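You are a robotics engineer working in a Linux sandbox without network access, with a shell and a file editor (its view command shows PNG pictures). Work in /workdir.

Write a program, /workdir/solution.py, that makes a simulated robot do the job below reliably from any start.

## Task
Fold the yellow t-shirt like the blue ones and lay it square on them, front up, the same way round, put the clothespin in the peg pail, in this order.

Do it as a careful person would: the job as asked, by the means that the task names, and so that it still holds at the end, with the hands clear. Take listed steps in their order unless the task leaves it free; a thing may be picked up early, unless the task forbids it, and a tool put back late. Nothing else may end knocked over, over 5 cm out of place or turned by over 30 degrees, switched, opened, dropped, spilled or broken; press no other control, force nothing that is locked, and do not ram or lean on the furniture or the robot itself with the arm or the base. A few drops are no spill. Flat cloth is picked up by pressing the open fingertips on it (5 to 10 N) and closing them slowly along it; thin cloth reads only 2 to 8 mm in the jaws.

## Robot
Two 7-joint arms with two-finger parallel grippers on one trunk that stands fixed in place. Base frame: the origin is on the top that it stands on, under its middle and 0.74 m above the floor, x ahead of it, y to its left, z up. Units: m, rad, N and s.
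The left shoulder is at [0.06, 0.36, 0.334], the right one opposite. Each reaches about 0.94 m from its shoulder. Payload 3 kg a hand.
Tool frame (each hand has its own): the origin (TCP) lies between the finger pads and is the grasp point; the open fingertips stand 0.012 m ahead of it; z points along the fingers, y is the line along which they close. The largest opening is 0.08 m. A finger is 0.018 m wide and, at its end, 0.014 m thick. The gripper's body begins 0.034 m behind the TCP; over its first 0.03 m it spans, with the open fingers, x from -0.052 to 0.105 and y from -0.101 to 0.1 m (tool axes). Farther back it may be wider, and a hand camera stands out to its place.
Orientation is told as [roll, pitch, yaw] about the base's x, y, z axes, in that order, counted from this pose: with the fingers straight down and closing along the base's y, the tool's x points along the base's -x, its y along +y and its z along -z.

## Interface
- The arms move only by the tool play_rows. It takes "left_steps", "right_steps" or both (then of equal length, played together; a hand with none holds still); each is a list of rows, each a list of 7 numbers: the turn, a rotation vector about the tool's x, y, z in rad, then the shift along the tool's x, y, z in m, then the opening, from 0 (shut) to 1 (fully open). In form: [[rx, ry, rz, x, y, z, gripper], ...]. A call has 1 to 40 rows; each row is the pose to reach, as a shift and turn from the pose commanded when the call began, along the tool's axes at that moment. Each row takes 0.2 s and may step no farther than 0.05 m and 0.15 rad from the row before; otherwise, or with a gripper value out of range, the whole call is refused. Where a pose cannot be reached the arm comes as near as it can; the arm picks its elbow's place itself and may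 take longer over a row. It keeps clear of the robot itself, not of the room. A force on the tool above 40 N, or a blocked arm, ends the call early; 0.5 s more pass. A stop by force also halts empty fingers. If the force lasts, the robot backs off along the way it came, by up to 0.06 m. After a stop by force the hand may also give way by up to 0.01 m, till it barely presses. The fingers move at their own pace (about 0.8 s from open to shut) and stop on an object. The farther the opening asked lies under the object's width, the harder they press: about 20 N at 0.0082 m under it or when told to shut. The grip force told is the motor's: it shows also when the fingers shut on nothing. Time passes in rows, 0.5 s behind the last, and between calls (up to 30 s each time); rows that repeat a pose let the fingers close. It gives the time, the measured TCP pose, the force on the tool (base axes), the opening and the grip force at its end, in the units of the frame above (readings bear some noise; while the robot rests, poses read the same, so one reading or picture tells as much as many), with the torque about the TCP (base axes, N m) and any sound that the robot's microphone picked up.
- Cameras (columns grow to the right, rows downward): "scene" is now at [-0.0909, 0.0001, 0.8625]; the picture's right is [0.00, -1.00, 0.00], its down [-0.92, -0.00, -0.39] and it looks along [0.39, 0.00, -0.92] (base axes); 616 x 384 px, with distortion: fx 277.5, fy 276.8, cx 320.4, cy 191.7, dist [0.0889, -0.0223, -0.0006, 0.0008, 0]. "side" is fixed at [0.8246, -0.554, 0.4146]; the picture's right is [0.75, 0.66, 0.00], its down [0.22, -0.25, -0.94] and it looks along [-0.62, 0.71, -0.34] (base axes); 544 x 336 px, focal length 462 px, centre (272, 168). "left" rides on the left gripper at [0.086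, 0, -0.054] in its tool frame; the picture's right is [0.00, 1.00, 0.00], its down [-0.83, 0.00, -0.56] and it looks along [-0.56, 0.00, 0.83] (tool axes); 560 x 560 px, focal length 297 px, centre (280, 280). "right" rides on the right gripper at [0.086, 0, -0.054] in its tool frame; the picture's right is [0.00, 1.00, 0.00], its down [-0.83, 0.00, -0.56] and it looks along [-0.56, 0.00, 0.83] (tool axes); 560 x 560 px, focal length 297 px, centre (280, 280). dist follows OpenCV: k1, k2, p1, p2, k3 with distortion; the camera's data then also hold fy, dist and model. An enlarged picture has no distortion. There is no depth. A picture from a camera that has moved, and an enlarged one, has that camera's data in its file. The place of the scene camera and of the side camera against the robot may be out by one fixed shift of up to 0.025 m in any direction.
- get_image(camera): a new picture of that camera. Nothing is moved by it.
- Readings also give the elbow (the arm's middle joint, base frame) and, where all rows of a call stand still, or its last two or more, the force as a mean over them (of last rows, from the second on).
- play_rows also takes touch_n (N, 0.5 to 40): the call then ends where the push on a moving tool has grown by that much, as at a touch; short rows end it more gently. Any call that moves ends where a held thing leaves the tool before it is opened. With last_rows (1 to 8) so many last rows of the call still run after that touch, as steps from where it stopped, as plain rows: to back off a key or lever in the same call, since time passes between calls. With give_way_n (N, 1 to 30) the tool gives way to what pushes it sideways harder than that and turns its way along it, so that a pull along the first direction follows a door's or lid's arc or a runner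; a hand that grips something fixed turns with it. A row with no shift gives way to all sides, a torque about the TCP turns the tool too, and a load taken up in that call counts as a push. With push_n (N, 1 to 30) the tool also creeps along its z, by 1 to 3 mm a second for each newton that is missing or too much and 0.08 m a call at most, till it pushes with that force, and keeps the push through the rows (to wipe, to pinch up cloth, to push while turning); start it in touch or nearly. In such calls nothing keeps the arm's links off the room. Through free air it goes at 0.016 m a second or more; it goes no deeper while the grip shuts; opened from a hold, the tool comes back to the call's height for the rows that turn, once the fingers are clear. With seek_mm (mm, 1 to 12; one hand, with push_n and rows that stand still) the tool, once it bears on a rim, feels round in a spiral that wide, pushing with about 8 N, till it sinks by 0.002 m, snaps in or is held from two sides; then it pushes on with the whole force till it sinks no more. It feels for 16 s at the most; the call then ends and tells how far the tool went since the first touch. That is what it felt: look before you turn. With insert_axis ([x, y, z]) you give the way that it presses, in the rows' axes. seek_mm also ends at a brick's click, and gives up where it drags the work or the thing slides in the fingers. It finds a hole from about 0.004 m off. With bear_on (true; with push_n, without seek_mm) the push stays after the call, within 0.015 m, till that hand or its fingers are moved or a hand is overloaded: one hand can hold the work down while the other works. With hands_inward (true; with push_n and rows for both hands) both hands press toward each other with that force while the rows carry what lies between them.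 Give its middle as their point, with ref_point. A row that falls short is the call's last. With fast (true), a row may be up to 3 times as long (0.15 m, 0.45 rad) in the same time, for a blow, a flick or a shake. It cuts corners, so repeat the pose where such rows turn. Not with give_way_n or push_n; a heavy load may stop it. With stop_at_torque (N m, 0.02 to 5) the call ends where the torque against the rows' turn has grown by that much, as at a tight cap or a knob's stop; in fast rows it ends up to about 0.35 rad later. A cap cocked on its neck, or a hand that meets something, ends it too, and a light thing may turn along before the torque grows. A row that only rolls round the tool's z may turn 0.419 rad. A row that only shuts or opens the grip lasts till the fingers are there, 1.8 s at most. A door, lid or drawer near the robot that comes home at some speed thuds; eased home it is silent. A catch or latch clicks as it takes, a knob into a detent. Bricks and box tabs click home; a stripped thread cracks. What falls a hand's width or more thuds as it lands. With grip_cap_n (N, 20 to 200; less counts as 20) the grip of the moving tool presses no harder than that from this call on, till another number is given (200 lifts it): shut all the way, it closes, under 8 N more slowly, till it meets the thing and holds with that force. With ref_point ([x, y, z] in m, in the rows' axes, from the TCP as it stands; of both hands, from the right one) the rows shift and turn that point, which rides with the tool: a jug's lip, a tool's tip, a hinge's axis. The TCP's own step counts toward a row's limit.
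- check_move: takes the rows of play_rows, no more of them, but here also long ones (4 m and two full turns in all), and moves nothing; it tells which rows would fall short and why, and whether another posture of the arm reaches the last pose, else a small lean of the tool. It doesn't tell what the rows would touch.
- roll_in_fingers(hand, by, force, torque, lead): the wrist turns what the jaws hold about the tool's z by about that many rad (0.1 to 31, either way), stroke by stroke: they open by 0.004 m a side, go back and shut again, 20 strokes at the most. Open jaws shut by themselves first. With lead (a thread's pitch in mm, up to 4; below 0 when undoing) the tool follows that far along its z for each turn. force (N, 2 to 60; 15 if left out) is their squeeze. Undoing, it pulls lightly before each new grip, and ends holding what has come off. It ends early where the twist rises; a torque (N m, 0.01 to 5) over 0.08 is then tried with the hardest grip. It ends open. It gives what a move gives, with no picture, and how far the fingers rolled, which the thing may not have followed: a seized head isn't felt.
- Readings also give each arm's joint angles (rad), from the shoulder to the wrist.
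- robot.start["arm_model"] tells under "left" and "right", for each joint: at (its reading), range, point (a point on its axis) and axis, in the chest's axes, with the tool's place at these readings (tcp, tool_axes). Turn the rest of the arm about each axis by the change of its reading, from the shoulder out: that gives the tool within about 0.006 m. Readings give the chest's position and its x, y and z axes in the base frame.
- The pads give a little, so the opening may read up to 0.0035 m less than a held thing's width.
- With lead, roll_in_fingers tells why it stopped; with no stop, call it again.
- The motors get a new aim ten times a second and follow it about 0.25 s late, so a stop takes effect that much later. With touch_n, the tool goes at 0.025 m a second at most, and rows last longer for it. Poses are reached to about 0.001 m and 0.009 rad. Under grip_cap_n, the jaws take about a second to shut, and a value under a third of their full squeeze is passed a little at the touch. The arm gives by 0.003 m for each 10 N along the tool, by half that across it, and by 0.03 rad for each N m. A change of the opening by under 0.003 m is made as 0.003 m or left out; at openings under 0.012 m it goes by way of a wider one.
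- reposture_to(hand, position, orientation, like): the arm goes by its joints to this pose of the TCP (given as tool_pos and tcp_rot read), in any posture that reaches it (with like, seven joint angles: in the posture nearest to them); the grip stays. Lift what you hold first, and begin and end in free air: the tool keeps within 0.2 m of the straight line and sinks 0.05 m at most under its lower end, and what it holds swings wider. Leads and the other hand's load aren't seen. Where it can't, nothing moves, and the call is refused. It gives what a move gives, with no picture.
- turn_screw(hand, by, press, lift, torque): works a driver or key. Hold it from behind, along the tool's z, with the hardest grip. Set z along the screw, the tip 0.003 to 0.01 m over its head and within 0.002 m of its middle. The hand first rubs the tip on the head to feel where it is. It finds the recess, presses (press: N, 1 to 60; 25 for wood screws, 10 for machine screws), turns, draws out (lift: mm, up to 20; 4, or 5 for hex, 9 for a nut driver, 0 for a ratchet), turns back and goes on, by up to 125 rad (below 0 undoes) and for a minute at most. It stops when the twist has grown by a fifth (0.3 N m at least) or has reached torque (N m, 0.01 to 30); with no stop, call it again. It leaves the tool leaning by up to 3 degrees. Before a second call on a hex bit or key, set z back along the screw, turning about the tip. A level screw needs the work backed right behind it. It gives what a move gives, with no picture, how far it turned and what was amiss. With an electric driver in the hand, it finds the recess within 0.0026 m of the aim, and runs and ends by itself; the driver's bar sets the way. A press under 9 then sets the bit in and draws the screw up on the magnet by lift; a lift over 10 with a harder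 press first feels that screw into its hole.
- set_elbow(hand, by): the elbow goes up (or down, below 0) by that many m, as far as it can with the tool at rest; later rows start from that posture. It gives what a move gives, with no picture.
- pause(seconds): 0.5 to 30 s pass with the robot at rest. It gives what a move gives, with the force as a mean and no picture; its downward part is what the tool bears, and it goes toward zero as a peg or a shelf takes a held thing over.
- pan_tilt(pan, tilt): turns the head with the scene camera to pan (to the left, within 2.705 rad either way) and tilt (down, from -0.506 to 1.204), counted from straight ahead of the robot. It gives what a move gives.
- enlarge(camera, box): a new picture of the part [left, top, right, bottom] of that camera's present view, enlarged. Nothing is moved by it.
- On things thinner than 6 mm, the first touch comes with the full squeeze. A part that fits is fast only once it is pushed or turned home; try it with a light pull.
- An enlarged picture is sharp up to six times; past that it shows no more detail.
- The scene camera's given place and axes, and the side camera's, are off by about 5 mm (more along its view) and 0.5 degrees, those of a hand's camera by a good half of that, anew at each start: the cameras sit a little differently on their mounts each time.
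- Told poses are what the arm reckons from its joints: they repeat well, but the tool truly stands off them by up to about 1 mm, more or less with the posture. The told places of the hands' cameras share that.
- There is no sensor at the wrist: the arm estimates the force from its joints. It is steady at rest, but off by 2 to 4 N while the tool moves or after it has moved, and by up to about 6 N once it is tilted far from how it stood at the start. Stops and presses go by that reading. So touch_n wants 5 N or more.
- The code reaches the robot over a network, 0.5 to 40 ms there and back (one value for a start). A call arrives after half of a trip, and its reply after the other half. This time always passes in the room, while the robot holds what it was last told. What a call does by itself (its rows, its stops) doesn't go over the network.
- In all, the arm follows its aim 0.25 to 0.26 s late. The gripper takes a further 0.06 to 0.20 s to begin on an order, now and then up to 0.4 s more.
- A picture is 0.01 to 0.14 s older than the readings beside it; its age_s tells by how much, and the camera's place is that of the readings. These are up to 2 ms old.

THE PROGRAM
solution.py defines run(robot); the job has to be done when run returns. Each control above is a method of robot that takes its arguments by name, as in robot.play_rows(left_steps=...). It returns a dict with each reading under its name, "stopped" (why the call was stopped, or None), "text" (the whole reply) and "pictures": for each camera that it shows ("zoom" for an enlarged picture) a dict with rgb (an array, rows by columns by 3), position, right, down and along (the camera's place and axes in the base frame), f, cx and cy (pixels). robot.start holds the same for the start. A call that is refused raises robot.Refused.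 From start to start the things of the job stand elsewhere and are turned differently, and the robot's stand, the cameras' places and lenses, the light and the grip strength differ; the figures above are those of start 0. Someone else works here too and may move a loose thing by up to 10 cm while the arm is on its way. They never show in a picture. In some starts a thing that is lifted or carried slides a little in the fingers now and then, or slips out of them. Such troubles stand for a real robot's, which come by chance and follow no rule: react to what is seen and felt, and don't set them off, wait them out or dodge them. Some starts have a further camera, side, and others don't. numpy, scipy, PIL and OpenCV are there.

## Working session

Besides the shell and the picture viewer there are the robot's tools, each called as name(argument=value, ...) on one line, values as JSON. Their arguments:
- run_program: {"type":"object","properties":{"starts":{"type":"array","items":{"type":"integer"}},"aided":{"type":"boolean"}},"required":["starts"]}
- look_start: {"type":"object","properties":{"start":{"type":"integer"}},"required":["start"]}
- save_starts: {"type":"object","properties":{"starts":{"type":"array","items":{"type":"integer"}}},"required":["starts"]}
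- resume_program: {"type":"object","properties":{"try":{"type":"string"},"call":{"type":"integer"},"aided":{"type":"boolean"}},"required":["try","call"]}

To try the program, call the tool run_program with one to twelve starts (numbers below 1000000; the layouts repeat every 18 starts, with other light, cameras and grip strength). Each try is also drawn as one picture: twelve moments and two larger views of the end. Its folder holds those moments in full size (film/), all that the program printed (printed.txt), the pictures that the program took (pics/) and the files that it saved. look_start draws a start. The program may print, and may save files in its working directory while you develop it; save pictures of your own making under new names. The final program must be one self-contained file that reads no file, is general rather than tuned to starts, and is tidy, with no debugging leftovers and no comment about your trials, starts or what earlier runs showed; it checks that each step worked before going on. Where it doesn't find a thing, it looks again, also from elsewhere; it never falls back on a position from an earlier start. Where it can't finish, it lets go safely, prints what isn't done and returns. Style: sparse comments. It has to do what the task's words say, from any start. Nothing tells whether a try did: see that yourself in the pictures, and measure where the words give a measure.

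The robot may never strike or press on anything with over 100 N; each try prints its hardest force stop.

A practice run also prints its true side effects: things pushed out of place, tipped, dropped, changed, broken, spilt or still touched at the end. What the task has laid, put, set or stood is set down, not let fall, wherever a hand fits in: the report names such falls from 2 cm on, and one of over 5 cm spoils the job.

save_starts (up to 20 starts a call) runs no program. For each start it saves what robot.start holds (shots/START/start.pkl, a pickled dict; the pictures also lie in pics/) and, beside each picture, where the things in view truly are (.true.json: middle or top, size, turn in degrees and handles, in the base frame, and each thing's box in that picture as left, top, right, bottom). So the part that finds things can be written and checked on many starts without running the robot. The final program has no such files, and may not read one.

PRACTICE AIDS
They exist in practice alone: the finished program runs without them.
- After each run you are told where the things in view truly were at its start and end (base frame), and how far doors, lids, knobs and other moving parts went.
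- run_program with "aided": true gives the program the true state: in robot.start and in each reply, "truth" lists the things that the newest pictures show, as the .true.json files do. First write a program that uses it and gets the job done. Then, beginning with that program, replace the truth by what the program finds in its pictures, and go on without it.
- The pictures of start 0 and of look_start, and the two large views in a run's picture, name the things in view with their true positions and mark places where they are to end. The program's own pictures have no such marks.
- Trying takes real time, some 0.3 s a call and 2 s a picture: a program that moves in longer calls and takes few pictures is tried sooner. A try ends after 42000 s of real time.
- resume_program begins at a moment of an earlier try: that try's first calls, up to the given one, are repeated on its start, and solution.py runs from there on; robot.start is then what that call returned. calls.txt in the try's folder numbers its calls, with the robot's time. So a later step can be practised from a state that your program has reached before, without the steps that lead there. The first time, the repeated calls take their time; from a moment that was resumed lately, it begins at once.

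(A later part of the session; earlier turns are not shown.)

```bash
cd /workdir/dev; cat src/c_plan.py src/d_arms.py src/d_room.py
```

```text
# Choosing where to fold

def arm_gap(hand, own, other):
    """How far, seen from above, the other hand stays from this arm."""
    foot = SHOULDER[hand][:2]
    along = own - foot
    share = np.clip(np.sum((other - foot) * along, -1) / np.sum(along * along, -1), 0, 1)
    return np.linalg.norm(foot + share[..., None] * along - other, axis=-1)


def pair_margins(left, right, tall=None, nearest=0.28, farthest=0.8):
    """The room left, in metres, with the hands at these places; tall is given where they are down at the table."""
    apart = np.linalg.norm(left - right, axis=-1, keepdims=True)
    axis = (left - right) / apart
    across = axis[..., ::-1] * [-1, 1]
    lean = 0.055 * (apart < 0.2) * axis
    margins = []
    for hand, own, other, out in (("left", left, right, 1), ("right", right, left, -1)):
        radius = np.linalg.norm(own + out * lean - SHOULDER[hand][:2], axis=-1)
        margins += [radius - nearest, farthest - radius, arm_gap(hand, own + out * lean, other - out * lean) - 0.19]
        if tall is not None:
            margins += [lookup(tall, own + part) - 0.03 for part in (0.075 * across, -0.075 * across, 0.08 * out * axis)]
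    return margins


def choose_place(shirt, free, tall, low):
    """Where the turned-over shirt is to lie so that both hands can make every fold.

    Gives its frame, the side that is lifted, and the order in which shoulder and hem go to the left and right hand.
    """
    room, spots = clearance(~free), GRID[::5, ::5][free[::5, ::5]]
    end, best = shirt.length, (np.inf,)
    outline = [(u, w) for u in np.linspace(0, end, 5) for w in (-HALF, shirt.half)]
    outline += [(0, 0), (end / 2, 0), (end, 0), (0.09, shirt.span), (0.18, shirt.span - 0.05), (0.04, shirt.span - 0.06)]
    for order in (1, -1):
        for side in (1, -1):
            first = [shirt.frame.at(u, side * HALF)[:2] for u in (0.025, end - 0.02)][::order]
            opening = min(pair_margins(*first, tall, nearest=0.2))
            for angle in -order * np.radians(np.arange(60, 171, 5)):
                axes = Frame((0, 0), angle).axes * [[1], [side]]

                def at(u, w):
                    return spots + np.array([u, w]) @ axes

                def ends(near, far):
                    return [at(*near), at(*far)][::order]

                margins = [np.full(len(spots), opening)] + [lookup(room, at(u, w)) for u, w in outline]
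                margins += pair_margins(*ends((0.025, shirt.span + 0.01), (end - 0.02, shirt.half + 0.035)), nearest=0.25)
                margins += pair_margins(*ends((0.025, -HALF - 0.01), (end - 0.02, -HALF - 0.01)), tall)
                margins += pair_margins(*ends((0.1, shirt.span - 0.03), (end - 0.02, shirt.half - 0.02)), tall)
                margins += pair_margins(at(0.85 * end, -side * (HALF - 0.02)), at(0.85 * end, side * (HALF - 0.02)), nearest=0.3)
                for u in (0.02, end):
                    margins += pair_margins(at(u, -side * (HALF - 0.02)), at(u, side * (HALF - 0.02)), tall, farthest=0.765)
                    margins += [lookup(low, at(u, w * (HALF + 0.065))) - 0.02 for w in (1, -1)]
                risk = np.exp(-np.clip(margins, -0.2, 0.2) / 0.012).sum(0)
                index = np.argmin(risk)
                if risk[index] < best[0]:
                    best = (risk[index], Frame(spots[index], angle), side, order, np.array(margins)[:, index])
    note("plan", risk=best[0], at=best[1].origin, angle=np.degrees(best[1].angle), side=best[2], order=best[3], least=best[4].min(), which=np.argsort(best[4])[:4])
    return best[1:4]



# Moving. A pose is [x, y, z, roll, pitch, yaw, opening]; a pitch above 0 leans the wrist away from the hand's camera.

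def axes_of(pose):
    return Rotation.from_euler("xyz", pose[..., 3:6]).as_matrix() * [-1.0, 1.0, -1.0]


def from_foot(hand, point):
    return point[:2] - SHOULDER[hand][:2]


def pose_at(hand, point, yaw, pitch=0.0, opening=0.0, roll=0.0):
    """The yaw is counted so that the way to it stays within the last joint's range."""
    middle = heading(from_foot(hand, point)) + (-0.8 if hand == "left" else 0.8)
    return np.array([*point, roll, pitch, wrap(yaw, middle), opening])


def overreach(hand, pose, least=0.236):
    """How far the wrist joint lies beyond the arm's reach, or (below 0) too close to the shoulder."""
    along = axes_of(pose)[..., 2]
    offset = pose[..., :3] - 0.207 * along - SHOULDER[hand]
    length = np.hypot(np.sum(offset * along, -1), np.linalg.norm(np.cross(offset, along), axis=-1) - 0.088)
    return length - np.clip(length, least, 0.705)


def leaned(hand, pose, pitches=(-0.3, 0.6), rolls=(0.0, 0.0)):
    """The pose, leaned as little as the arm's reach demands."""
    tries = np.tile(pose, (1 + 11 * 31, 1))
    tries[1:, 3:5] = list(itertools.product(np.linspace(*rolls, 11), np.linspace(*pitches, 31)))
    return tries[np.argmin(50 * np.abs(overreach(hand, tries)) + np.sum((tries - pose) ** 2, 1))]


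def pair(left, right, axis=None, pitch=(0.0, 0.0), opening=0.0):
    """Poses for both hands that close across the axis from the right to the left one, cameras outward."""
    axis = heading(left - right) if axis is None else axis
    return np.array([pose_at("left", left, axis + np.pi, pitch[0], opening),
                     pose_at("right", right, axis, pitch[1], opening)])


def shifted(poses, by, opening=None):
    poses = np.array(poses)
    poses[..., :3] += by
    if opening is not None:
        poses[..., 6] = opening
    return poses


def within_reach(poses, near=0.31, hands=HANDS, least=0.236):
    """The poses shifted alike until none is close to its arm's foot, folded up or at full stretch."""
    for _ in range(8):
        for index, hand in enumerate(hands):
            offset, beyond = from_foot(hand, poses[index]), overreach(hand, poses[index], least)
            push = -beyond if beyond > 0 else max(near - np.linalg.norm(offset), -beyond)
            poses = shifted(poses, np.append(push * unit(heading(offset)), 0))
    return poses


def swing(start, goal):
    """The way between two pairs of poses on which the hands circle each other and keep off the arms' feet."""
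    lines = [poses[0, :2] - poses[1, :2] for poses in (start, goal)]
    angles, lengths = [wrap(heading(line), np.pi / 2) for line in lines], np.linalg.norm(lines, axis=1)
    radii = [[np.linalg.norm(from_foot(hand, pose)) for hand, pose in zip(HANDS, poses)] for poses in (start, goal)]
    count, way = 2 + int(max(abs(angles[1] - angles[0]) / 0.25, np.abs(goal - start)[:, :2].max() / 0.08)), []
    for share in np.linspace(0, 1, count + 1)[1:-1]:
        poses = start + share * (goal - start)
        arm = np.interp(share, (0, 1), lengths) / 2 * unit(np.interp(share, (0, 1), angles))
        poses[:, :2] = poses[:, :2].mean(0) + [arm, -arm]
        near = np.interp(share, (0, 0.3, 0.7, 1), (min(*radii[0], 0.33), 0.33, 0.33, min(*radii[1], 0.33)))
        way.append(within_reach(poses, near))
    return way + [goal]


class Arms:
    """A way is a list of points to go through, each of them a pose for every hand named."""

    def __init__(self, robot):
        self.robot, self.state, self.errors = robot, robot.start, (Failed, robot.Refused)
        self.opening = {hand: min(JAWS, self.state[hand + "_opening"]) for hand in HANDS}

    def pose(self, hand):
        roll, pitch, yaw = self.state[hand + "_tcp_rot"]
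        return pose_at(hand, np.array(self.state[hand + "_tool_pos"]), yaw, pitch, self.opening[hand], roll)

    def poses(self, hands=HANDS):
        return np.array([self.pose(hand) for hand in hands])

    def holds(self, hand, thickness):
        return self.opening[hand] == 0 and self.state[hand + "_opening"] > thickness

    def holds_cloth(self):
        return all(self.holds(hand, ONE_LAYER) and np.linalg.norm(self.state[hand + "_contact_force"]) < 15 for hand in HANDS)

    def picture(self, camera):
        return self.robot.get_image(camera=camera)["pictures"][camera]

    def views(self, z):
        return [View(self.picture(hand), z) for hand in HANDS]

    def filled(self, way, hands, step=0.045, turn=0.12):
        dense = [self.poses(hands)]
        for goal in np.reshape(way, (len(way), len(hands), 7)):
            start = dense[-1]
            change = goal - start
            count = max(np.linalg.norm(change[:, :3], axis=1).max() / step, np.abs(change[:, 3:6]).sum(1).max() / turn)
            for share in np.linspace(0, 1, int(np.ceil(max(count - 0.05, 1))) + 1)[1:]:
                dense.append(np.column_stack([(start + share * change)[:, :6], goal[:, 6]]))
        return np.array(dense[1:])

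    def rows(self, dense, hands):
        steps = {}
        for hand, poses in zip(hands, dense.swapaxes(0, 1)):
            start = self.pose(hand)
            axes = axes_of(start)
            turns = Rotation.from_matrix(axes.T @ axes_of(poses)).as_rotvec()
            grips = np.clip(poses[:, 6] / JAWS, 0, 1)
            steps[hand + "_steps"] = np.column_stack([turns, (poses[:, :3] - start[:3]) @ axes, grips]).tolist()
        return steps

    def reaches(self, way, hands=HANDS):
        dense = self.filled(way, hands)
        dense = dense[np.linspace(0, len(dense) - 1, min(len(dense), 40)).round().astype(int)]
        try:
            text = self.robot.check_move(**self.rows(dense, hands))["text"]
        except self.robot.Refused as refusal:
            note("check refused", text=refusal)
            return False
        note("check", text=text[:170])
        self.text = text
        return "fall short" not in text

    def go(self, way, hands=HANDS, step=0.045, slack=0.05, **options):
        dense, snags = self.filled(way, hands, step), 0
        while len(dense):
            self.state = self.robot.play_rows(**self.rows(dense[:40], hands), **options)
            self.opening.update(zip(hands, dense[:40][-1, :, 6]))
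            trace(self, hands, dense[:40])
            gaps = np.linalg.norm(dense[:40, :, :3] - self.poses(hands)[:, :3], axis=-1).max(1)
            if self.state["stopped"]:
                # Cloth under the fingertips can snag for an instant.
                snags += 1
                if snags > 2 or not self.holds_cloth():
                    raise Failed(f"a move was stopped: {self.state['stopped']}")
                dense = dense[np.argmin(gaps):]
            elif gaps[-1] > slack:
                raise Failed("a hand didn't get where it should")
            else:
                dense = dense[40:]
            if len(dense):
                dense = self.filled(dense, hands, step)

    def home(self):
        """Raises the hands and takes the arms by their joints to a plain posture ahead."""
        for hand in HANDS:
            pose = self.pose(hand)
            with suppress(*self.errors):
                self.go([within_reach([shifted(pose, max(0.2 - pose[2], 0) * UP)], 0, [hand])], [hand])
        away = {"left": 0.0, "right": 0.3}
        for hand in HANDS * 2:
            if hand in away:
                bearing = away[hand]
                with suppress(self.robot.Refused):
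                    self.state = self.robot.reposture_to(hand=hand, position=[*(SHOULDER[hand][:2] + 0.5 * unit(bearing)), 0.33],
                                                         orientation=[0, 0, bearing], like=[bearing, -0.2, 0, 2.3, 0, 1.05, 0])
                    del away[hand]
                    trace(self, HANDS, None)

    def wound_up(self):
        return np.abs([self.state[hand + "_joint angles"] for hand in HANDS])[:, [0, 2, 4]].max() > 1.5

    def visit(self, goal):
        """Takes the empty hands to the poses, by way of home if an arm is wound up or wouldn't get there."""
        if self.wound_up() or not self.reaches(swing(self.poses(), goal)):
            note("home")
            self.home()
        self.go(swing(self.poses(), goal), slack=0.1)

    def sweep(self, bearings, turn=0.0, hands=HANDS):
        """Raises the open hands and brings them round their arms' feet; with a turn of pi their cameras look back."""
        start = shifted(self.poses(hands), 0, 0.036)
        start[:, 2] = np.maximum(start[:, 2], 0.38)
        way = [within_reach(start, 0, hands)]
        for share in np.linspace(0.2, 1, 5):
            way.append([])
            for hand, pose, bearing in zip(hands, way[0], bearings):
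                goal = pose_at(hand, np.append(SHOULDER[hand][:2] + 0.48 * unit(bearing), 0.38), bearing + turn, opening=0.036)
                offset, between = from_foot(hand, pose), pose + share * (goal - pose)
                radius, angle = (now + share * (then - now) for now, then in ((np.linalg.norm(offset), 0.48), (heading(offset), bearing)))
                between[:2] = SHOULDER[hand][:2] + radius * unit(angle)
                way[-1].append(between)
        self.go(way, hands, slack=0.1)

    def look(self, place, axis, z):
        """Both hands' views of a place, from either side of it."""
        frame = Frame(place, wrap(axis, np.pi / 2))
        self.visit(within_reach(pair(frame.at(0.16, 0, 0.35), frame.at(-0.16, 0, 0.35), opening=0.036)))
        return self.views(z)

    def pinch(self, force, drift):
        """Presses the open fingertips on the cloth and closes them, going on after a snag.

        A tilted hand sinks to keep its lower finger down. With a unit drift, the finger on that side stands still.
        """
        for options in ({"push_n": force}, {"push_n": force}, {}):
            steps = {}
            for hand, pose in zip(HANDS, self.poses()):
                shift = pose[6] * (drift @ axes_of(pose) / 2 + abs(pose[3]) / 4 * UP)
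                steps[hand + "_steps"] = [np.r_[0, 0, 0, shift * (1 - share), pose[6] / JAWS * share].tolist()
                                          for share in (1, 1, 1, 1, 0.7, 0.4, 0.1, 0)]
            self.state = self.robot.play_rows(**steps, **options)
            trace(self, HANDS, None)
            if not self.state["stopped"]:
                break
            self.opening = {hand: self.state[hand + "_opening"] * (self.state[hand + "_opening"] > 0.012) for hand in HANDS}
        self.opening = dict.fromkeys(HANDS, 0.0)

    def let_go(self, outward, stages):
        """Opens while drawing the fingers off over the cloth's edge, which smooths it; a stage is (outward, up, opening)."""
        poses = self.poses()
        way = [[leaned(hand, shifted(pose, np.append(ahead * outward, up), opening), pose[4] + [-0.1, 0.1], pose[3] + [-0.3, 0.3])
                for hand, pose in zip(HANDS, poses)] for ahead, up, opening in stages]
        self.go(way + [within_reach(shifted(way[-1], up * UP), 0, least=least) for up, least in ((0.02, 0.25), (0.07, 0.29))], step=0.03)


# What stands where

# Points on the fingertips, and on the gripper's body, its camera and the wrist, in tool axes.
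TIPS = np.array([(x, y, 0.012) for x in (-0.009, 0.009) for y in (-0.04, 0, 0.04)])
BODY = np.array([(x, y, z) for x in (-0.032, 0.032) for y in np.linspace(-0.1, 0.1, 11) for z in (-0.034, -0.1)]
                + [(x, y, -0.034) for x in (-0.052, 0.05, 0.07, 0.09, 0.105) for y in (-0.03, 0, 0.03)]
                + [(*0.06 * unit(angle), z) for angle in np.arange(8) * np.pi / 4 for z in (-0.15, -0.25)])
HAND = np.vstack([TIPS, BODY])


def lowest(pose, heights, shape):
    """The least height of the TCP at which the shape clears the map of heights."""
    offsets = shape @ axes_of(pose).T
    return np.max(lookup(heights, pose[:3] + offsets) - offsets[:, 2])


class Room:
    def __init__(self, arms):
        self.arms, self.scene_error = arms, np.zeros(3)
        self.table = self.pile = self.pail = self.open_spot = None

    def scene(self):
        camera = dict(self.arms.picture("scene"))
        camera["position"] = camera["position"] - self.scene_error
        return camera

    def stations(self):
        """Moves the hands from one place to look from to the next."""
        for turn in (np.pi, 0):
            for bearings in ((0.0, 0.3), (0.7, 0.7), (-0.5, -0.4)):
                self.arms.sweep(bearings, turn)
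                yield [self.scene()] + [self.arms.picture(hand) for hand in HANDS]

    def survey(self):
        """Gives the flat shirt, its mask and the free part of the table."""
        arms = self.arms
        arms.sweep((0.0, 0.3) if self.table is None else (0.4, 0.0))
        scene = self.scene()
        rough = Shirt(cloth_in([View(scene, 0.003)]))
        views = arms.look(rough.frame.at(0.2, 0), np.pi / 2, 0.003)
        mask = cloth_in(views)
        shirt = Shirt(mask)
        show("shirt", self, mask, views, shirt.frame)
        self.open_spot = shirt.frame.at(shirt.length / 2, 0)
        error = rough.frame.at(rough.length / 2, 0) - self.open_spot
        if np.linalg.norm(error) < 0.04:
            self.scene_error, scene["position"] = self.scene_error + error, scene["position"] - error
        plain = View(scene, 0)
        self.table = find_table(blob(ndimage.binary_closing(plain.table | mask, iterations=4), mask), shirt.frame.angle)
        self.pile = find_pile([View(scene, PILE_TOP - 0.006)])
        self.pail = find_pail([scene] + [view.camera for view in views], self.on_table(0))
        note("room", table=self.table.origin, angle=np.degrees(self.table.angle), pail=self.pail, error=error)
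        free = ndimage.binary_closing(np.any([view.table for view in views + [plain]], 0) | mask, iterations=2)
        return shirt, mask, free & blob(free, mask) & self.on_table(0) & (self.obstacles() > 0)

    def on_table(self, margin):
        ahead = self.table.local(GRID)[..., 0]
        return (ahead < margin) & (ahead > -TABLE_DEPTH - margin)

    def obstacles(self):
        """Each cell's distance from the robot's feet and the pail."""
        return FROM_ROBOT if self.pail is None else np.minimum(FROM_ROBOT, distance_from(self.pail) - PAIL_RADIUS - 0.01)

    def heights(self):
        """What a hand has to stay above: the wall behind the table, the pile with the shirt on it, and the pail."""
        heights = np.zeros(GRID.shape[:2])
        if self.table is not None:
            heights[self.table.local(GRID)[..., 0] < -TABLE_DEPTH - 0.025] = 0.3
        if self.pile is not None:
            heights[clearance(self.pile.mask) < 0.025] = PILE_TOP + 0.03
        if self.pail is not None:
            heights[distance_from(self.pail) < PAIL_RADIUS + 0.012] = PAIL_TOP + 0.004
        return heights

    def withdraw(self):
        """Sets down whatever the hands hold, opens them and takes them back to where they began."""
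        arms = self.arms
        poses, holding = arms.poses(), [arms.holds(hand, ONE_LAYER) for hand in HANDS]
        low = [lowest(pose, self.heights(), HAND) + 0.006 for pose in poses]
        poses[holding, 2] = np.minimum(poses[:, 2], low)[holding]
        if any(holding):
            with suppress(*arms.errors):
                arms.go([poses], touch_n=10)
        with suppress(*arms.errors):
            arms.go([shifted(arms.poses(), 0, 0.034)] * 2)
        arms.home()
```

```bash
cd /workdir/dev; cat src/e_fold.py
```

```text
# The shirt

STANCES = (0.07, 0.28), (0.074, 0.31), (0.078, 0.34), (0.082, 0.37)  # half the hands' distance, and their lean apart
LIFT_TILTS = -0.4, -0.3, -0.55, 0.0
COLLAR_LANDS = 0.06  # this far inside the hem; the opening fingers draw it out flush
PLEAT = 0.05  # of the folded shirt's end, gathered between the fingers
LAY_AHEAD = 0.005, 0.001, 0.045  # along, across and turn: what the shirt gives back as it settles
OPEN_SINGLE = (0, 0, 0.016), (0.012, 0.003, 0.032), (0.027, 0.02, 0.032)
OPEN_COLLAR = (0, 0, 0.02), (0.012, 0.003, 0.02), (0.035, 0.008, 0.02), (0.04, 0.03, 0.02)
OPEN_BUNDLE = (0, 0, 0.022), (0.016, 0.003, 0.045), (0.038, 0.02, 0.045)


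def corner(points, direction):
    """Where the points reach farthest in the direction."""
    if not len(points):
        raise Failed("the cloth's corner is not where it should be")
    reach = points @ direction
    return points[reach > reach.max() - 0.003 * np.linalg.norm(direction)].mean(0)


def side_by_side(frame, u, w, z, lean, tilt=0.0, opening=0.0):
    """Both hands closing along u and leaning apart; a tilt above 0 lowers the finger that is ahead."""
    u, z = np.broadcast_to(u, 2), np.broadcast_to(z, 2)
    poses = pair(frame.at(u[0], w[0], z[0]), frame.at(u[1], w[1], z[1]), frame.angle + np.pi / 2, (-lean, -lean), opening)
    poses[:, 3] = np.multiply(tilt, (-1, 1))
    return poses


class Folding:
    def __init__(self, arms, room):
        self.arms, self.room, self.misses, self.square = arms, room, 0, False

    def first_reached(self, plans):
        """The first plan whose way, its first item, both arms can follow; failing that, one that they can begin."""
        tried = []
        for plan in plans:
            if self.arms.reaches(plan[0]):
                return plan
            tried.append(plan)
        return next((plan for plan in tried if self.arms.reaches(plan[0][:1])), tried[0])

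    def approach(self, poses):
        self.arms.visit(within_reach(shifted(poses, 0.16 * UP), 0.3, least=0.29))

    def take(self, poses, mask, z, thickness=(ONE_LAYER, ONE_LAYER), drift=(0, 0)):
        """Comes down on the cloth, if it still lies as the mask has it, and pinches it with both hands."""
        arms = self.arms
        arms.go([within_reach(shifted(poses, height * UP), 0, least=least) for height, least in ((0.09, 0.28), (0.05, 0.26))])
        if has_moved(mask, arms.views(z), "yellow"):
            raise Failed("the shirt was moved")
        arms.go([shifted(poses, height * UP) for height in (0.025, 0.008, 0)], slack=0.01)
        arms.pinch(9 if self.misses else 7, np.append(drift, 0))
        snap(self, "pinched")
        if not all(arms.holds(hand, least) for hand, least in zip(HANDS, thickness)):
            self.misses += 1
            raise Failed("a hand didn't get hold of the shirt")

    def ends(self, shoulder, hem, axis=None, pitch=(0.0, 0.0), opening=0.0):
        """Poses for the hand at the shoulder and the hand at the hem."""
        axis = None if axis is None else axis + (np.pi if self.order == 1 else 0)
        poses = pair(*[shoulder, hem][::self.order], axis, pitch[::self.order], opening)
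        return np.array([leaned(hand, pose) for hand, pose in zip(HANDS, poses)])

    def look_along(self, w, z):
        return self.arms.look(self.strip.at(self.length / 2, w), self.strip.angle + (np.pi if self.order == 1 else 0), z)

    def turn_over(self):
        """Lifts the shirt by one fold line, so that this side falls to its back, and lays it front down."""
        arms, room = self.arms, self.room
        shirt, mask, free = room.survey()
        strip, side, self.order = choose_place(shirt, free, room.obstacles(), clearance(room.pile.mask))
        self.strip, self.side, self.length = strip, side, shirt.length
        top = edge(shirt.points, 0, -1, side * HALF - 0.006, side * HALF + 0.006) + 0.02
        bottom = shirt.length - 0.02
        grasp = self.ends(shirt.frame.at(top, side * HALF, 0.019), shirt.frame.at(bottom, side * HALF, 0.019),
                          pitch=(0.15, 0.0), opening=0.036)
        grasp[:, 2] += 0.004 * np.abs(grasp[:, 4])
        self.approach(grasp)
        # Front and back aren't joined at the hem, so both have to be in the pinch.
        self.take(grasp, mask, 0.003, (ONE_LAYER, TWO_LAYERS if self.misses < 2 else ONE_LAYER)[::self.order])

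        def over(near, far, z):
            slack = bottom - top - np.sqrt((bottom - top) ** 2 - (near - far) ** 2)
            return self.ends(strip.at(top, side * near, z), strip.at(bottom - slack, side * far, z), pitch=grasp[::self.order, 4])

        held, inward = arms.poses(), np.append(-side * 0.02 * shirt.frame.axes[1], 0)
        lifted = [within_reach(shifted(held, inward + up * UP), near) for up, near in ((0.08, 0.25), (0.22, 0.3), (0.365, 0.31))]
        arms.go(lifted, step=0.04)
        arms.go(swing(arms.poses(), over(shirt.span + 0.015, shirt.half + 0.04, 0.375)), step=0.04)
        arms.go([over(shirt.span - 0.03, shirt.half + 0.04, 0.325), over(shirt.half + 0.025, shirt.half + 0.025, 0.28),
                 over(shirt.half - 0.025, shirt.half - 0.025, 0.24)], step=0.025)
        arms.go([over(0.02 - HALF, 0.02 - HALF, 0.045), over(-HALF - 0.005, -HALF - 0.005, 0.023)], step=0.03)
        arms.let_go(-side * strip.axes[1], OPEN_SINGLE)

    def fold_side(self):
        """Folds the other side and its sleeve over onto the back."""
        arms, side, length = self.arms, self.side, self.length
        views = self.look_along(side * 0.04, 0.003)
        mask, strip = cloth_in(views), self.strip
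        show("turned", self, mask, views, strip)
        if not 0.095 < area(mask) < 0.14 or min(area(view.red & mask) for view in views) > 0.001:
            raise Failed("the shirt doesn't lie front down with one side folded in")
        for _ in range(2):
            line = border(strip.local(GRID[mask]), 1, -side, 0.05, length - 0.03)
            strip = strip.moved(length / 2, np.median(line[:, 1]) + side * HALF, slope(line, 1)).moved(-length / 2, 0)
        self.strip = strip
        inner = strip.local(GRID[inset(mask, 0.02)])
        sleeve = corner(inner[inner[:, 0] < 0.35 * length], np.array([0.15, side]))
        hem = corner(inner[inner[:, 0] > 0.85 * length], np.array([1, side]))
        note("side", sleeve=sleeve, hem=hem, area=area(mask))
        grasp = self.ends(strip.at(*sleeve, 0.019), strip.at(*hem, 0.019), strip.angle, opening=0.034)
        self.approach(grasp)
        self.take(grasp, mask, 0.003)

        def at(point, turn):
            radius = side * point[1] - HALF
            reach = radius * np.cos(turn) + 0.012 * turn / np.pi
            return strip.at(point[0], side * (HALF + reach), 0.017 + 0.7 * radius * np.sin(turn) + 0.008 * turn / np.pi)

        turns = np.linspace(0, np.pi, 9)[1:]
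        arms.go([self.ends(at(sleeve, turn), at(hem, turn), strip.angle, grasp[::self.order, 4]) for turn in turns], step=0.03)
        arms.let_go(-side * strip.axes[1], OPEN_SINGLE)

    def fold_half(self):
        """Folds the collar's half onto the hem's."""
        arms = self.arms
        views = self.look_along(0, 0.005)
        mask, frame = cloth_in(views), self.strip.moved(self.length / 2, 0, np.pi)
        for _ in range(2):
            sides = [border(frame.local(GRID[mask]), 1, sign, -0.18, 0.18) for sign in (1, -1)]
            frame = frame.moved(0, np.mean([np.median(side[:, 1]) for side in sides]), np.mean([slope(side, 1) for side in sides]))
        show("strip", self, mask, views, frame)
        points = frame.local(GRID[mask])
        if not 0.75 < area(mask) / (2 * HALF * self.length) < 1.2:
            raise Failed("the shirt's sides aren't folded in")
        ends = points[:, 0].max(), points[:, 0].min()
        upper, lower = (np.mean([edge(points, 1, sign, low, low + 0.04) for sign in (1, -1)]) for low in (ends[0] - 0.07, ends[1] + 0.02))

        def plan(spread, lean):
            w = np.array([spread, -spread])
            start = np.array([edge(points, 0, 1, one - 0.01, one + 0.01) for one in upper + w]) - 0.024
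            goal = np.array([edge(points, 0, -1, one - 0.01, one + 0.01) for one in lower + w]) + COLLAR_LANDS
            note("half", upper=upper, lower=lower, start=start, goal=goal, area=area(mask))
            way = [side_by_side(frame, start, upper + w, 0.022, lean, 0.1, 0.032)]
            for turn in np.linspace(0, np.pi, 11)[1:]:
                share = (1 - np.cos(turn)) / 2
                z = 0.018 + 0.3 * (start - goal).mean() * np.sin(turn) + 0.012 * share
                way.append(side_by_side(frame, start + share * (goal - start), upper + share * (lower - upper) + w, z, lean, 0.1 * (1 - share)))
            return way[:4] + [within_reach(poses, 0) for poses in way[4:-1]] + way[-1:],

        self.approach(plan(*STANCES[1])[0][0])
        way, = self.first_reached(plan(*stance) for stance in STANCES)
        self.take(way[0], mask, 0.005)
        arms.go(way[1:], step=0.035)
        snap(self, "half over")
        arms.let_go(-frame.axes[0], VAR["collar"])
        self.bundle = frame.moved(ends[1] + self.length / 4, 0)

    def laying(self, bundle, hang, spread, lean, skew=0.0, nearer=0.0, short=0.0):
        """The way from above the pile's far end to its collar end; the last three spare the right arm some reach."""
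        pile = self.room.pile.frame.moved(*LAY_AHEAD)
        pile = Frame(pile.origin - nearer * unit(heading(from_foot("right", pile.origin))), pile.angle)
        w = np.array([spread, -spread])
        drop = hang * np.cos(skew) + (bundle.width / 2 + w) * np.sin(skew)
        way = []
        for out, up in ((1, 1.25), (1, 1), (0.79, 0.87), (0.42, 0.55), (0.1, 0.22), (0, 0)):
            u = bundle.length / 2 - hang + short * (1 - out) + out * drop * np.cos(skew)
            poses = side_by_side(pile, u, w - out * drop * np.sin(skew), PILE_TOP + 0.014 + np.maximum(up * drop, 0.014), lean)
            poses[:, 5] -= out * skew
            way.append([leaned(hand, pose, (-0.85, -lean), (-0.5, 0.5)) for hand, pose in zip(HANDS, poses)])
        return np.array(way)

    def find_bundle(self):
        views = self.arms.look(self.bundle.origin, self.bundle.angle + np.pi / 2, 0.01)
        bundle, pile = Box(cloth_in(views), self.bundle.angle), self.room.pile
        self.bundle = bundle.frame
        show("bundle", self, bundle.mask, views, bundle.frame)
        snap(self, "folded")
        note("bundle", length=bundle.length, width=bundle.width, red=max(area(view.red & bundle.mask) for view in views) * 1e4)
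        if abs(bundle.length - pile.length) > 0.05 or abs(bundle.width - pile.width) > 0.04:
            raise Failed("the folded shirt isn't of the blue ones' size")
        return bundle

    def check_layers(self, frame, outer, spread, lean):
        """Looks under the peeled-up end, and puts it back if the lower layers still lie there."""
        arms, local, hems = self.arms, frame.local(GRID), []
        for view, sign in zip(arms.views(0.004), (1, -1)):
            zone = view.seen & (np.abs(local[..., 0] - outer - 0.025) < 0.045) & (np.abs(sign * local[..., 1] - 0.07) < 0.012)
            note("peel", seen=area(zone) * 1e4, cloth=area(zone & view.yellow) * 1e4, table=area(zone & view.table) * 1e4)
            if area(zone & view.yellow) > VAR["behind"]:
                hems.append(np.percentile(local[zone & view.yellow, 0], 3))
        snap(self, "peel")
        if hems:
            back = max(np.mean(hems), outer) + COLLAR_LANDS
            arms.go([side_by_side(frame, back + ahead, (spread, -spread), z, lean) for ahead, z in ((0.015, 0.065), (0, 0.03))], step=0.03)
            arms.let_go(-frame.axes[0], OPEN_COLLAR)
            raise Failed("the lower layers stayed behind")

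    def lift_bundle(self, bundle):
        """Pinches all layers of the open end and carries the shirt over the pile; gives how it hangs and is held."""
        arms, frame = self.arms, bundle.frame
        outer = np.mean([edge(bundle.points, 0, -1, w - 0.008, w + 0.008) for w in (-0.07, 0.07)]) - 0.003
        hang = bundle.length / 2 - outer - PLEAT + 0.015
        stages = (0.055, 0.07, 0.7), (0.1, 0.11, 1), (PLEAT + 0.6 * hang, 0.015 + hang, 1), (PLEAT + 0.75 * hang, 0.29, 0.7)

        def plan(stance, tilt):
            spread, lean = stance
            way = [side_by_side(frame, outer + PLEAT / 2, (spread, -spread), 0.028, lean, -0.12, PLEAT)]
            way += [within_reach(side_by_side(frame, outer + ahead, (spread, -spread), z, lean, share * tilt), 0) for ahead, z, share in stages]
            note("plan3", stance=stance, tilt=tilt)
            return way + swing(way[-1], within_reach(self.laying(bundle, hang, *stance)[0])), stance

        self.approach(plan(STANCES[0], 0)[0][0])
        way, stance = self.first_reached(plan(*one) for one in itertools.product(STANCES, LIFT_TILTS))
        self.take(way[0], bundle.mask, 0.01, drift=frame.axes[0] * VAR["drift"])
        way, = self.first_reached([plan(stance, tilt)[0][1:]] for tilt in LIFT_TILTS)
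        arms.go(way[:2], step=0.03)
        self.check_layers(frame, outer, *stance)
        arms.go(way[2:4], step=0.035)
        arms.go(way[4:], step=0.04)
        return hang, *stance

    def lay_on_pile(self):
        """Lays the folded shirt on the pile, the fold first."""
        arms, room = self.arms, self.room
        room.pile = find_pile(arms.look(room.pile.frame.origin, room.pile.frame.angle + np.pi / 2, PILE_TOP - 0.004))
        arms.home()
        bundle = self.find_bundle()
        held = self.lift_bundle(bundle)
        snap(self, "above pile")
        views = arms.views(PILE_TOP - 0.004)
        if has_moved(room.pile.mask, views, "blue"):
            room.pile = find_pile(views)
        tries = sorted(itertools.product((0, 0.1, 0.2, 0.3), (0, 0.004, 0.008, 0.012), (0, 0.008, 0.016)), key=lambda one: one @ np.array([1, 22, 15]))
        ways = [self.laying(bundle, *held, *one) for one in tries]
        beyond = np.array([overreach("right", way[1:, 1]).max() for way in ways])
        note("lay", first=tries[np.flatnonzero(beyond < beyond.min() + 0.003)[0]], beyond=beyond.min())
        ways = [way for way, far in zip(ways, beyond) if far < beyond.min() + 0.003][:3]
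        way, = self.first_reached([[within_reach(way[0], 0), *way[1:]]] for way in ways)
        arms.go(way, step=0.025)
        snap(self, "on pile")
        arms.let_go(-room.pile.frame.axes[0], OPEN_BUNDLE)

    def check_pile(self):
        """Notes whether the shirt lies front up with its corners over the pile's."""
        pile = self.room.pile
        views = self.arms.look(pile.frame.origin, pile.frame.angle + np.pi / 2, PILE_TOP + 0.012)
        laid = Box(cloth_in(views), pile.frame.angle)
        off = np.abs((laid.corners - pile.corners) @ pile.frame.axes.T).max()
        self.square = off < 0.025 and max(area(view.red & laid.mask) for view in views) > 0.001
        show("laid", self, laid.mask, views, pile.frame)
        snap(self, "done")
        note("laid", length=laid.length, width=laid.width, off=pile.frame.local(laid.frame.origin), turn=np.degrees(laid.frame.angle - pile.frame.angle), pile=np.array([pile.length, pile.width]), corner=off, square=self.square)
```

```bash
cd /workdir/dev; cat src/f_pin.py src/y_debug.py variants.py src/z_run.py
```

```text
# The clothespin

def comfort(hand, *points):
    """How well the worst of the points lies within this arm's range."""
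    radii = np.array([np.linalg.norm(from_foot(hand, point)) for point in points])
    return np.minimum(radii - 0.2, 0.84 - radii).min()


def twist(hand, pose):
    """How far the hand is turned from having its camera toward its own foot."""
    return (pose[5] - heading(from_foot(hand, pose))) * (1 if hand == "left" else -1)


def likely(hand, pose):
    """Whether the pose is near enough to the arm's range to be worth asking about."""
    return abs(overreach(hand, pose)) < 0.015 and twist(hand, pose) < 1.75


def from_robot(pose):
    """The distance of the gripper's body from the robot's feet."""
    return lookup(FROM_ROBOT, pose[:3] + BODY @ axes_of(pose).T).min()


def toward_open(point, distance):
    return np.append(distance * unit(heading(np.array([0.55, 0.0]) - point[:2])), 0)


def entry(hand, pose):
    """A pose high up on the open side of the given one."""
    return within_reach([shifted(pose, toward_open(pose, 0.18) + (0.22 - pose[2]) * UP)], 0.33, [hand])[0]


def grasp_pose(hand, pin, turn, pitch, along):
    """Jaws that stand askew open wider, and turn the pin in line as they close."""
    z = 0.0015 + 0.012 * np.cos(pitch) + 0.009 * abs(np.sin(pitch))
    return pose_at(hand, pin.at(along, 0, z), pin.angle + turn, pitch, 0.034 + 0.03 * abs(np.sin(turn)))


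def grasp_way(hand, pin, *grip):
    """Entry, hover, near and grasp."""
    grasp = grasp_pose(hand, pin, *grip)
    back = -axes_of(grasp)[:, 2]
    hover = within_reach([shifted(grasp, 0.06 * back)], 0, [hand])[0]
    return np.array([entry(hand, grasp), hover, shifted(grasp, 0.016 * back), grasp])


class Tidying:
    def __init__(self, arms, room):
        self.arms, self.room = arms, room
        self.barred, self.blocked = None, {hand: [] for hand in HANDS}

    def pin_places(self):
        room = self.room
        return room.on_table(0.01) & (distance_from(room.pail) > PAIL_RADIUS - 0.015) & ~room.pile.mask

    def search(self):
        room, seen = self.room, []
        for cameras in room.stations():
            seen += cameras
            pail = find_pail(seen, room.on_table(0))
            if pail is None:
                continue
            room.pail = pail
            for camera in sorted(seen, key=lambda one: one["position"][2]):
                pin = find_pin(camera, self.pin_places())
                if pin:
                    return pin
        if pail is None:
            raise Failed("the pail is nowhere to be seen")
        return None

    def make_room(self, hand, far):
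        """Turns the other arm away, but not as far as the wall."""
        if hand == "left":
            return self.arms.sweep([0.0], np.pi, ["right"])
        ahead = [bearing for bearing in np.arange(0.3, far + 0.01, 0.1)
                 if self.room.table.local(SHOULDER["left"][:2] + 0.48 * unit(bearing))[0] > 0.15 - TABLE_DEPTH]
        return self.arms.sweep([max(ahead, default=0.3)], np.pi, ["left"])

    def clear(self, hand, way, heights):
        dense = self.arms.filled(way, [hand], 0.02)[:, 0]
        return all(pose[2] >= lowest(pose, heights, HAND) for pose in dense) and self.arms.reaches(way, [hand])

    def choose_grasp(self, hand, pin):
        """The plainest turn, pitch and place along the pin that keeps the hand clear of everything."""
        heights, rated = self.room.heights(), []
        for turn, flip, pitch, along in itertools.product(np.linspace(-1, 1, 21), (0, np.pi), (-0.35, 0, 0.3, 0.6, 0.75), (-0.024, 0, 0.024)):
            grasp = grasp_pose(hand, pin, turn + flip, pitch, along)
            if likely(hand, grasp) and from_robot(grasp) > -0.02 and grasp[2] >= lowest(grasp, heights, HAND):
                cost = abs(turn) + 0.3 * abs(pitch) + 10 * abs(along) + 0.12 * abs(twist(hand, grasp))
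                cost += 40 * abs(overreach(hand, grasp)) + 4 * abs(overreach(hand, grasp, 0.33)) - 8 * min(from_robot(grasp), 0.07)
                cost += 2 * sum(np.abs(grasp - other)[3:6].max() < 0.6 for other in self.blocked[hand])
                rated.append((cost, (turn + flip, pitch, along)))
        for count, (_, grip) in enumerate(sorted(rated)[:120]):
            if self.clear(hand, grasp_way(hand, pin, *grip), heights):
                note("grasp", hand=hand, grip=np.array(grip), count=count, of=len(rated))
                return grip
        return None

    def pick(self, hand, pin, grip):
        """Takes the pin; gives its two ends in tool axes, and the pitch at which it lies level."""
        arms = self.arms
        for _ in range(4):
            way = grasp_way(hand, pin, *grip)
            try:
                arms.go(way[:2], [hand])
            except Failed:
                self.blocked[hand].append(way[-1])
                raise
            seen = find_pin(arms.picture(hand), self.pin_places())
            if seen is None:
                arms.go(way[:1], [hand])
                raise Failed("the clothespin is no longer where it was")
            shift = np.linalg.norm(seen.origin - pin.origin)
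            pin = Frame(seen.origin, pin.angle + wrap(2 * (seen.angle - pin.angle)) / 2)
            note("pin", at=pin.origin, angle=np.degrees(pin.angle), shift=shift)
            if shift < 0.025 and self.clear(hand, grasp_way(hand, pin, *grip)[1:], self.room.heights()):
                break
            arms.go(way[:1], [hand])
            grip = self.choose_grasp(hand, pin)
            if grip is None:
                raise Failed("the clothespin is out of this hand's reach")
        else:
            raise Failed("the clothespin doesn't stay put")
        way = grasp_way(hand, pin, *grip)
        grasp = way[-1]
        arms.go(way[1:3], [hand], step=0.03, slack=0.008)
        arms.go([grasp], [hand], step=0.005, slack=0.005, touch_n=15)
        arms.go([shifted(grasp, 0, opening) for opening in (0.02, 0)], [hand])
        snap(self, "pin grasped")
        arms.go(shifted(way[2::-1], 0, 0), [hand], step=0.03)
        if not arms.holds(hand, PIN_WIDTH):
            raise Failed("the fingers missed the clothespin")
        along = -grip[2] * np.sign(np.cos(grip[0])) + np.array([-0.5, 0.5]) * PIN_LENGTH
        return np.array([np.append(one * unit(grasp[5]), 0.005 - grasp[2]) for one in along]) @ axes_of(grasp), grip[1]

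    def way_into_pail(self, hand, ends):
        """Entry, hover and the pose that brings the pin closest to the pail's bottom."""
        heights, rated = self.room.heights(), []
        for yaw, pitch, roll, aside in itertools.product(np.arange(12) * np.pi / 6, (-0.2, 0, 0.2, 0.4, 0.6), (-0.2, 0, 0.2), (0, 0.012)):
            pose = pose_at(hand, np.append(self.room.pail, 0), yaw, pitch, 0, roll)
            pin = ends @ axes_of(pose).T
            pose[:2] += toward_open(pose, aside)[:2] - 0.7 * pin[:, :2].mean(0)
            pose[2] = max(lowest(pose, heights, BODY) + 0.001, 0.012 - pin[:, 2].min())
            hover = shifted(pose, (PAIL_TOP + 0.018 - pose[2] - min(pin[:, 2].min(), -0.012)) * UP)
            if likely(hand, pose) and likely(hand, hover):
                cost = pose[2] + pin[:, 2].mean() + 0.3 * aside + 0.002 * abs(twist(hand, pose)) - 0.1 * min(from_robot(pose), 0.12)
                rated.append((cost, np.array([entry(hand, pose), hover, pose])))
        for _, way in sorted(rated, key=lambda one: one[0])[:90]:
            if self.arms.reaches(way, [hand]):
                note("release", fall=way[-1, 2] + (ends @ axes_of(way[-1]).T)[:, 2].mean(), pose=way[-1])
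                return way
        self.barred = hand
        raise Failed("this hand doesn't reach the pail")

    def over_pail(self, hand, ends):
        """Brings the hand over the pail, wherever that stands now, and gives the way into it."""
        arms, room = self.arms, self.room
        for _ in range(4):
            way = self.way_into_pail(hand, ends)
            arms.go(way[:2], [hand], step=0.035)
            pail = find_pail([arms.picture(hand)], distance_from(room.pail) < 0.14)
            snap(self, "over pail")
            if pail is not None and np.linalg.norm(pail - room.pail) < 0.025:
                nearby = shifted(way, np.append(pail - room.pail, 0))
                if arms.reaches(nearby[1:], [hand]):
                    room.pail = pail
                    return nearby
            arms.go(way[:1], [hand])
            if pail is None:
                pail = find_pail([room.scene()] + [arms.picture(one) for one in HANDS], room.on_table(0))
            if pail is None:
                raise Failed("the pail is no longer where it was")
            room.pail = pail
        raise Failed("the pail doesn't stay put")

    def check_pail(self, hand, way):
        self.arms.go(shifted(way[1:2], 0, 0.028), [hand], step=0.025)
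        inside = pin_in_pail(self.arms.picture(hand), self.room.pail)
        self.arms.go(shifted(way[:1], 0, 0.028), [hand])
        if not inside:
            raise Failed("the clothespin doesn't show in the pail")

    def deliver(self, hand, ends):
        arms = self.arms
        way = self.over_pail(hand, ends)
        arms.go([way[1], shifted(way[2], 0.02 * UP)], [hand], step=0.02, slack=0.008)
        arms.go([way[2]], [hand], step=0.008, slack=0.008)
        arms.go([shifted(way[2], 0, 0.028)] * 2, [hand])
        self.check_pail(hand, way)

    def set_down(self, hand, pitch):
        """Lays the pin on the open table, for another try."""
        arms, spot = self.arms, self.room.open_spot
        way = shifted(grasp_way(hand, Frame(spot, heading(from_foot(hand, spot))), 0, pitch, 0), 0.002 * UP, 0)
        now = arms.pose(hand)
        arms.go([shifted(now, max(0.16 - now[2], 0) * UP), entry(hand, now), *way[:3]], [hand], slack=0.1)
        arms.go([way[3]], [hand], step=0.005, touch_n=10)
        arms.go(shifted(way[[3, 3, 2, 1]], 0, 0.03), [hand])

    def put_away(self):
        pin = self.search()
        if pin is None:
            hand = max(HANDS, key=lambda one: comfort(one, self.room.pail))
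            self.make_room(hand, 0.5)
            return self.check_pail(hand, self.over_pail(hand, np.zeros((2, 3))))
        for hand in sorted(HANDS, key=lambda one: (one == self.barred, -comfort(one, pin.origin, self.room.pail))):
            self.make_room(hand, 1.3)
            grip = self.choose_grasp(hand, pin)
            if grip is not None:
                break
            self.arms.sweep((0.0, 0.3), np.pi)
        else:
            raise Failed("neither hand reaches the clothespin")
        ends, pitch = self.pick(hand, pin, grip)
        try:
            if self.arms.wound_up():
                self.arms.home()
            self.make_room(hand, 0.5)
            return self.deliver(hand, ends)
        except Failed:
            if self.arms.holds(hand, PIN_WIDTH):
                self.arms.home()
                self.set_down(hand, pitch)
            raise

import time as _time, pickle as _pickle
_T0 = _time.time()
_N = [0]
def _fmt(v):
    if isinstance(v, (float, np.floating)): return "%.3f" % v
    if isinstance(v, np.ndarray) and v.dtype.kind == "f": return str(np.round(v, 3).tolist())
    return str(v)
def note(tag, **kw):
    print("##", tag, " ".join(f"{k}={_fmt(v)}" for k, v in kw.items()), flush=True)
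def trace(arms, hands, part):
    L = arms.state
    print(f"t={L['time']} wall={_time.time()-_T0:.0f} rows={0 if part is None else len(part)} stop={L['stopped']}")
    for i, h in enumerate(hands):
        err = "" if part is None else " err %.3f/%.2f" % (np.linalg.norm(arms.pose(h)[:3] - part[-1, i, :3]), np.abs(wrap(arms.pose(h)[3:6] - part[-1, i, 3:6])).max())
        print("   ", h[0], _fmt(arms.pose(h)[:6]), err, "F", np.round(L[h + "_contact_force"], 0).tolist(), "op", L[h + "_opening"], "q", np.round(L[h + "_joint angles"], 2).tolist(), "e", np.round(L[h + "_elbow"], 2).tolist())
    head = L["text"].split("\n")[0]
    if L["stopped"] or "short" in L["text"]: print("    TEXT", L["text"][:500].replace("\n", " | "))
def snap(job, tag):
    _N[0] += 1
    print("-- snap", _N[0], tag)
    tiles = []
    for cam in ("side", "left", "right"):
        try: im = job.arms.robot.get_image(camera=cam)["pictures"][cam]["rgb"]
        except Exception: continue
        tiles.append(cv2.resize(im, (im.shape[1] * 336 // im.shape[0], 336), interpolation=cv2.INTER_AREA))
    im = np.ascontiguousarray(np.hstack(tiles)[..., ::-1])
    cv2.putText(im, f"{_N[0]} {tag}", (5, 20), 0, 0.7, (255, 255, 255), 2)
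    cv2.imwrite(f"snap_{_N[0]:02d}_{tag.replace(' ', '_')}.png", im)
def show(tag, job, mask, views, frame):
    _N[0] += 1
    print("-- show", _N[0], tag, "frame", _fmt(frame.origin), "%.1f" % np.degrees(frame.angle))
    _pickle.dump([v.camera for v in views], open(f"cams_{_N[0]:02d}_{tag}.pkl", "wb"))
    c = GRID[mask].mean(0); f = Frame(c, frame.angle); R = 0.29 if area(mask) > 0.06 else 0.16
    s = np.linspace(-R, R, 560)
    P = f.origin + s[:, None, None] * f.axes[0] + s[None, :, None] * f.axes[1]
    z = {"pile": 0.04, "laid": 0.055, "bundle": 0.01}.get(tag, 0.004)
    tiles = []
    for v in views:
        im = cv2.remap(v.camera["rgb"], project(v.camera, np.dstack([P, np.full(P.shape[:2], z)])), None, cv2.INTER_LINEAR)[..., ::-1].copy()
        m = lookup(mask, P).astype(np.uint8)
        cv2.drawContours(im, cv2.findContours(m, cv2.RETR_EXTERNAL, cv2.CHAIN_APPROX_NONE)[0], -1, (255, 0, 255), 1)
        def px(p): return tuple(int(x) for x in ((f.local(p) + R) / (2 * R) * 559)[::-1])
        cv2.line(im, px(frame.at(-0.3, 0)), px(frame.at(0.5, 0)), (255, 255, 255), 1)
        if tag in ("laid", "pile", "bundle"):
            cv2.polylines(im, [np.array([px(frame.at(a * 0.1145, b * 0.0945)) for a, b in [(1, 1), (1, -1), (-1, -1), (-1, 1)]])], True, (0, 0, 255))
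        tiles.append(im)
    im = np.hstack(tiles)
    cv2.putText(im, f"{_N[0]} {tag}", (5, 20), 0, 0.7, (255, 255, 255), 2)
    cv2.imwrite(f"show_{_N[0]:02d}_{tag}.png", im)
def keep(tag, job, hand):
    _N[0] += 1
    _pickle.dump(dict(camera=job.arms.picture(hand), pail=job.room.pail), open(f"{tag}_{_N[0]:02d}.pkl", "wb"))
import sys
PIN_ONLY = False
VAR = dict(behind=0.0005, drift=1.0, collar=OPEN_COLLAR)
def setup(robot):
    if type(robot).__name__ != "Mock": sys.stdout = open("log.txt", "w", 1)
    here = np.array(robot.start["pictures"]["scene"]["position"])
    VAR.update(next((v for k, v in VARIANTS if np.linalg.norm(here - k) < 2e-4), OTHERS))
    note("variant", var=VAR)
V1 = (0, 0, 0.02), (0.012, 0.003, 0.02), (0.035, 0.006, 0.02), (0.064, 0.004, 0.02), (0.068, 0.03, 0.02)
V2 = OPEN_COLLAR + ((0.03, 0.05, 0.02), (-0.02, 0.05, 0.012), (-0.02, 0.002, 0.012), (-0.008, 0.002, 0.04), (0.008, 0.002, 0.078), (0.012, 0.03, 0.078))
VARIANTS = [(k, dict(collar=V1)) for k in [[-0.092, 0.0134, 0.8627], [-0.0902, 0.0204, 0.865], [-0.0919, 0.0267, 0.8654], [-0.0941, 0.0328, 0.8658], [-0.0909, 0.0001, 0.8625], [-0.0835, -0.0049, 0.8683]]]
OTHERS = dict(collar=V2)


def attempt(step, room, tries):
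    """Makes the step, clearing the hands after each failure; tells whether it worked."""
    for _ in range(tries):
        try:
            step()
            return True
        except room.arms.errors as error:
            print(f"{step.__name__.replace('_', ' ')}: {error}")
            snap(room, "failed")
            room.withdraw()
    return False


def run(robot):
    setup(robot)
    arms = Arms(robot)
    room = Room(arms)
    folding, tidying = Folding(arms, room), Tidying(arms, room)
    if not all(attempt(step, room, 4) for step in (folding.turn_over, folding.fold_side, folding.fold_half)):
        return print("not done: folding the shirt, laying it on the pile, putting the clothespin in the pail")
    if not all(attempt(step, room, 4) for step in (folding.lay_on_pile, folding.check_pile)):
        return print("not done: laying the shirt on the pile, putting the clothespin in the pail")
    if not folding.square:
        print("not done: the shirt is on the pile, but not square on it")
    if not attempt(tidying.put_away, room, 5):
        return print("not done: putting the clothespin in the pail")
    print("the shirt is on the pile and the clothespin is in the pail")
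```

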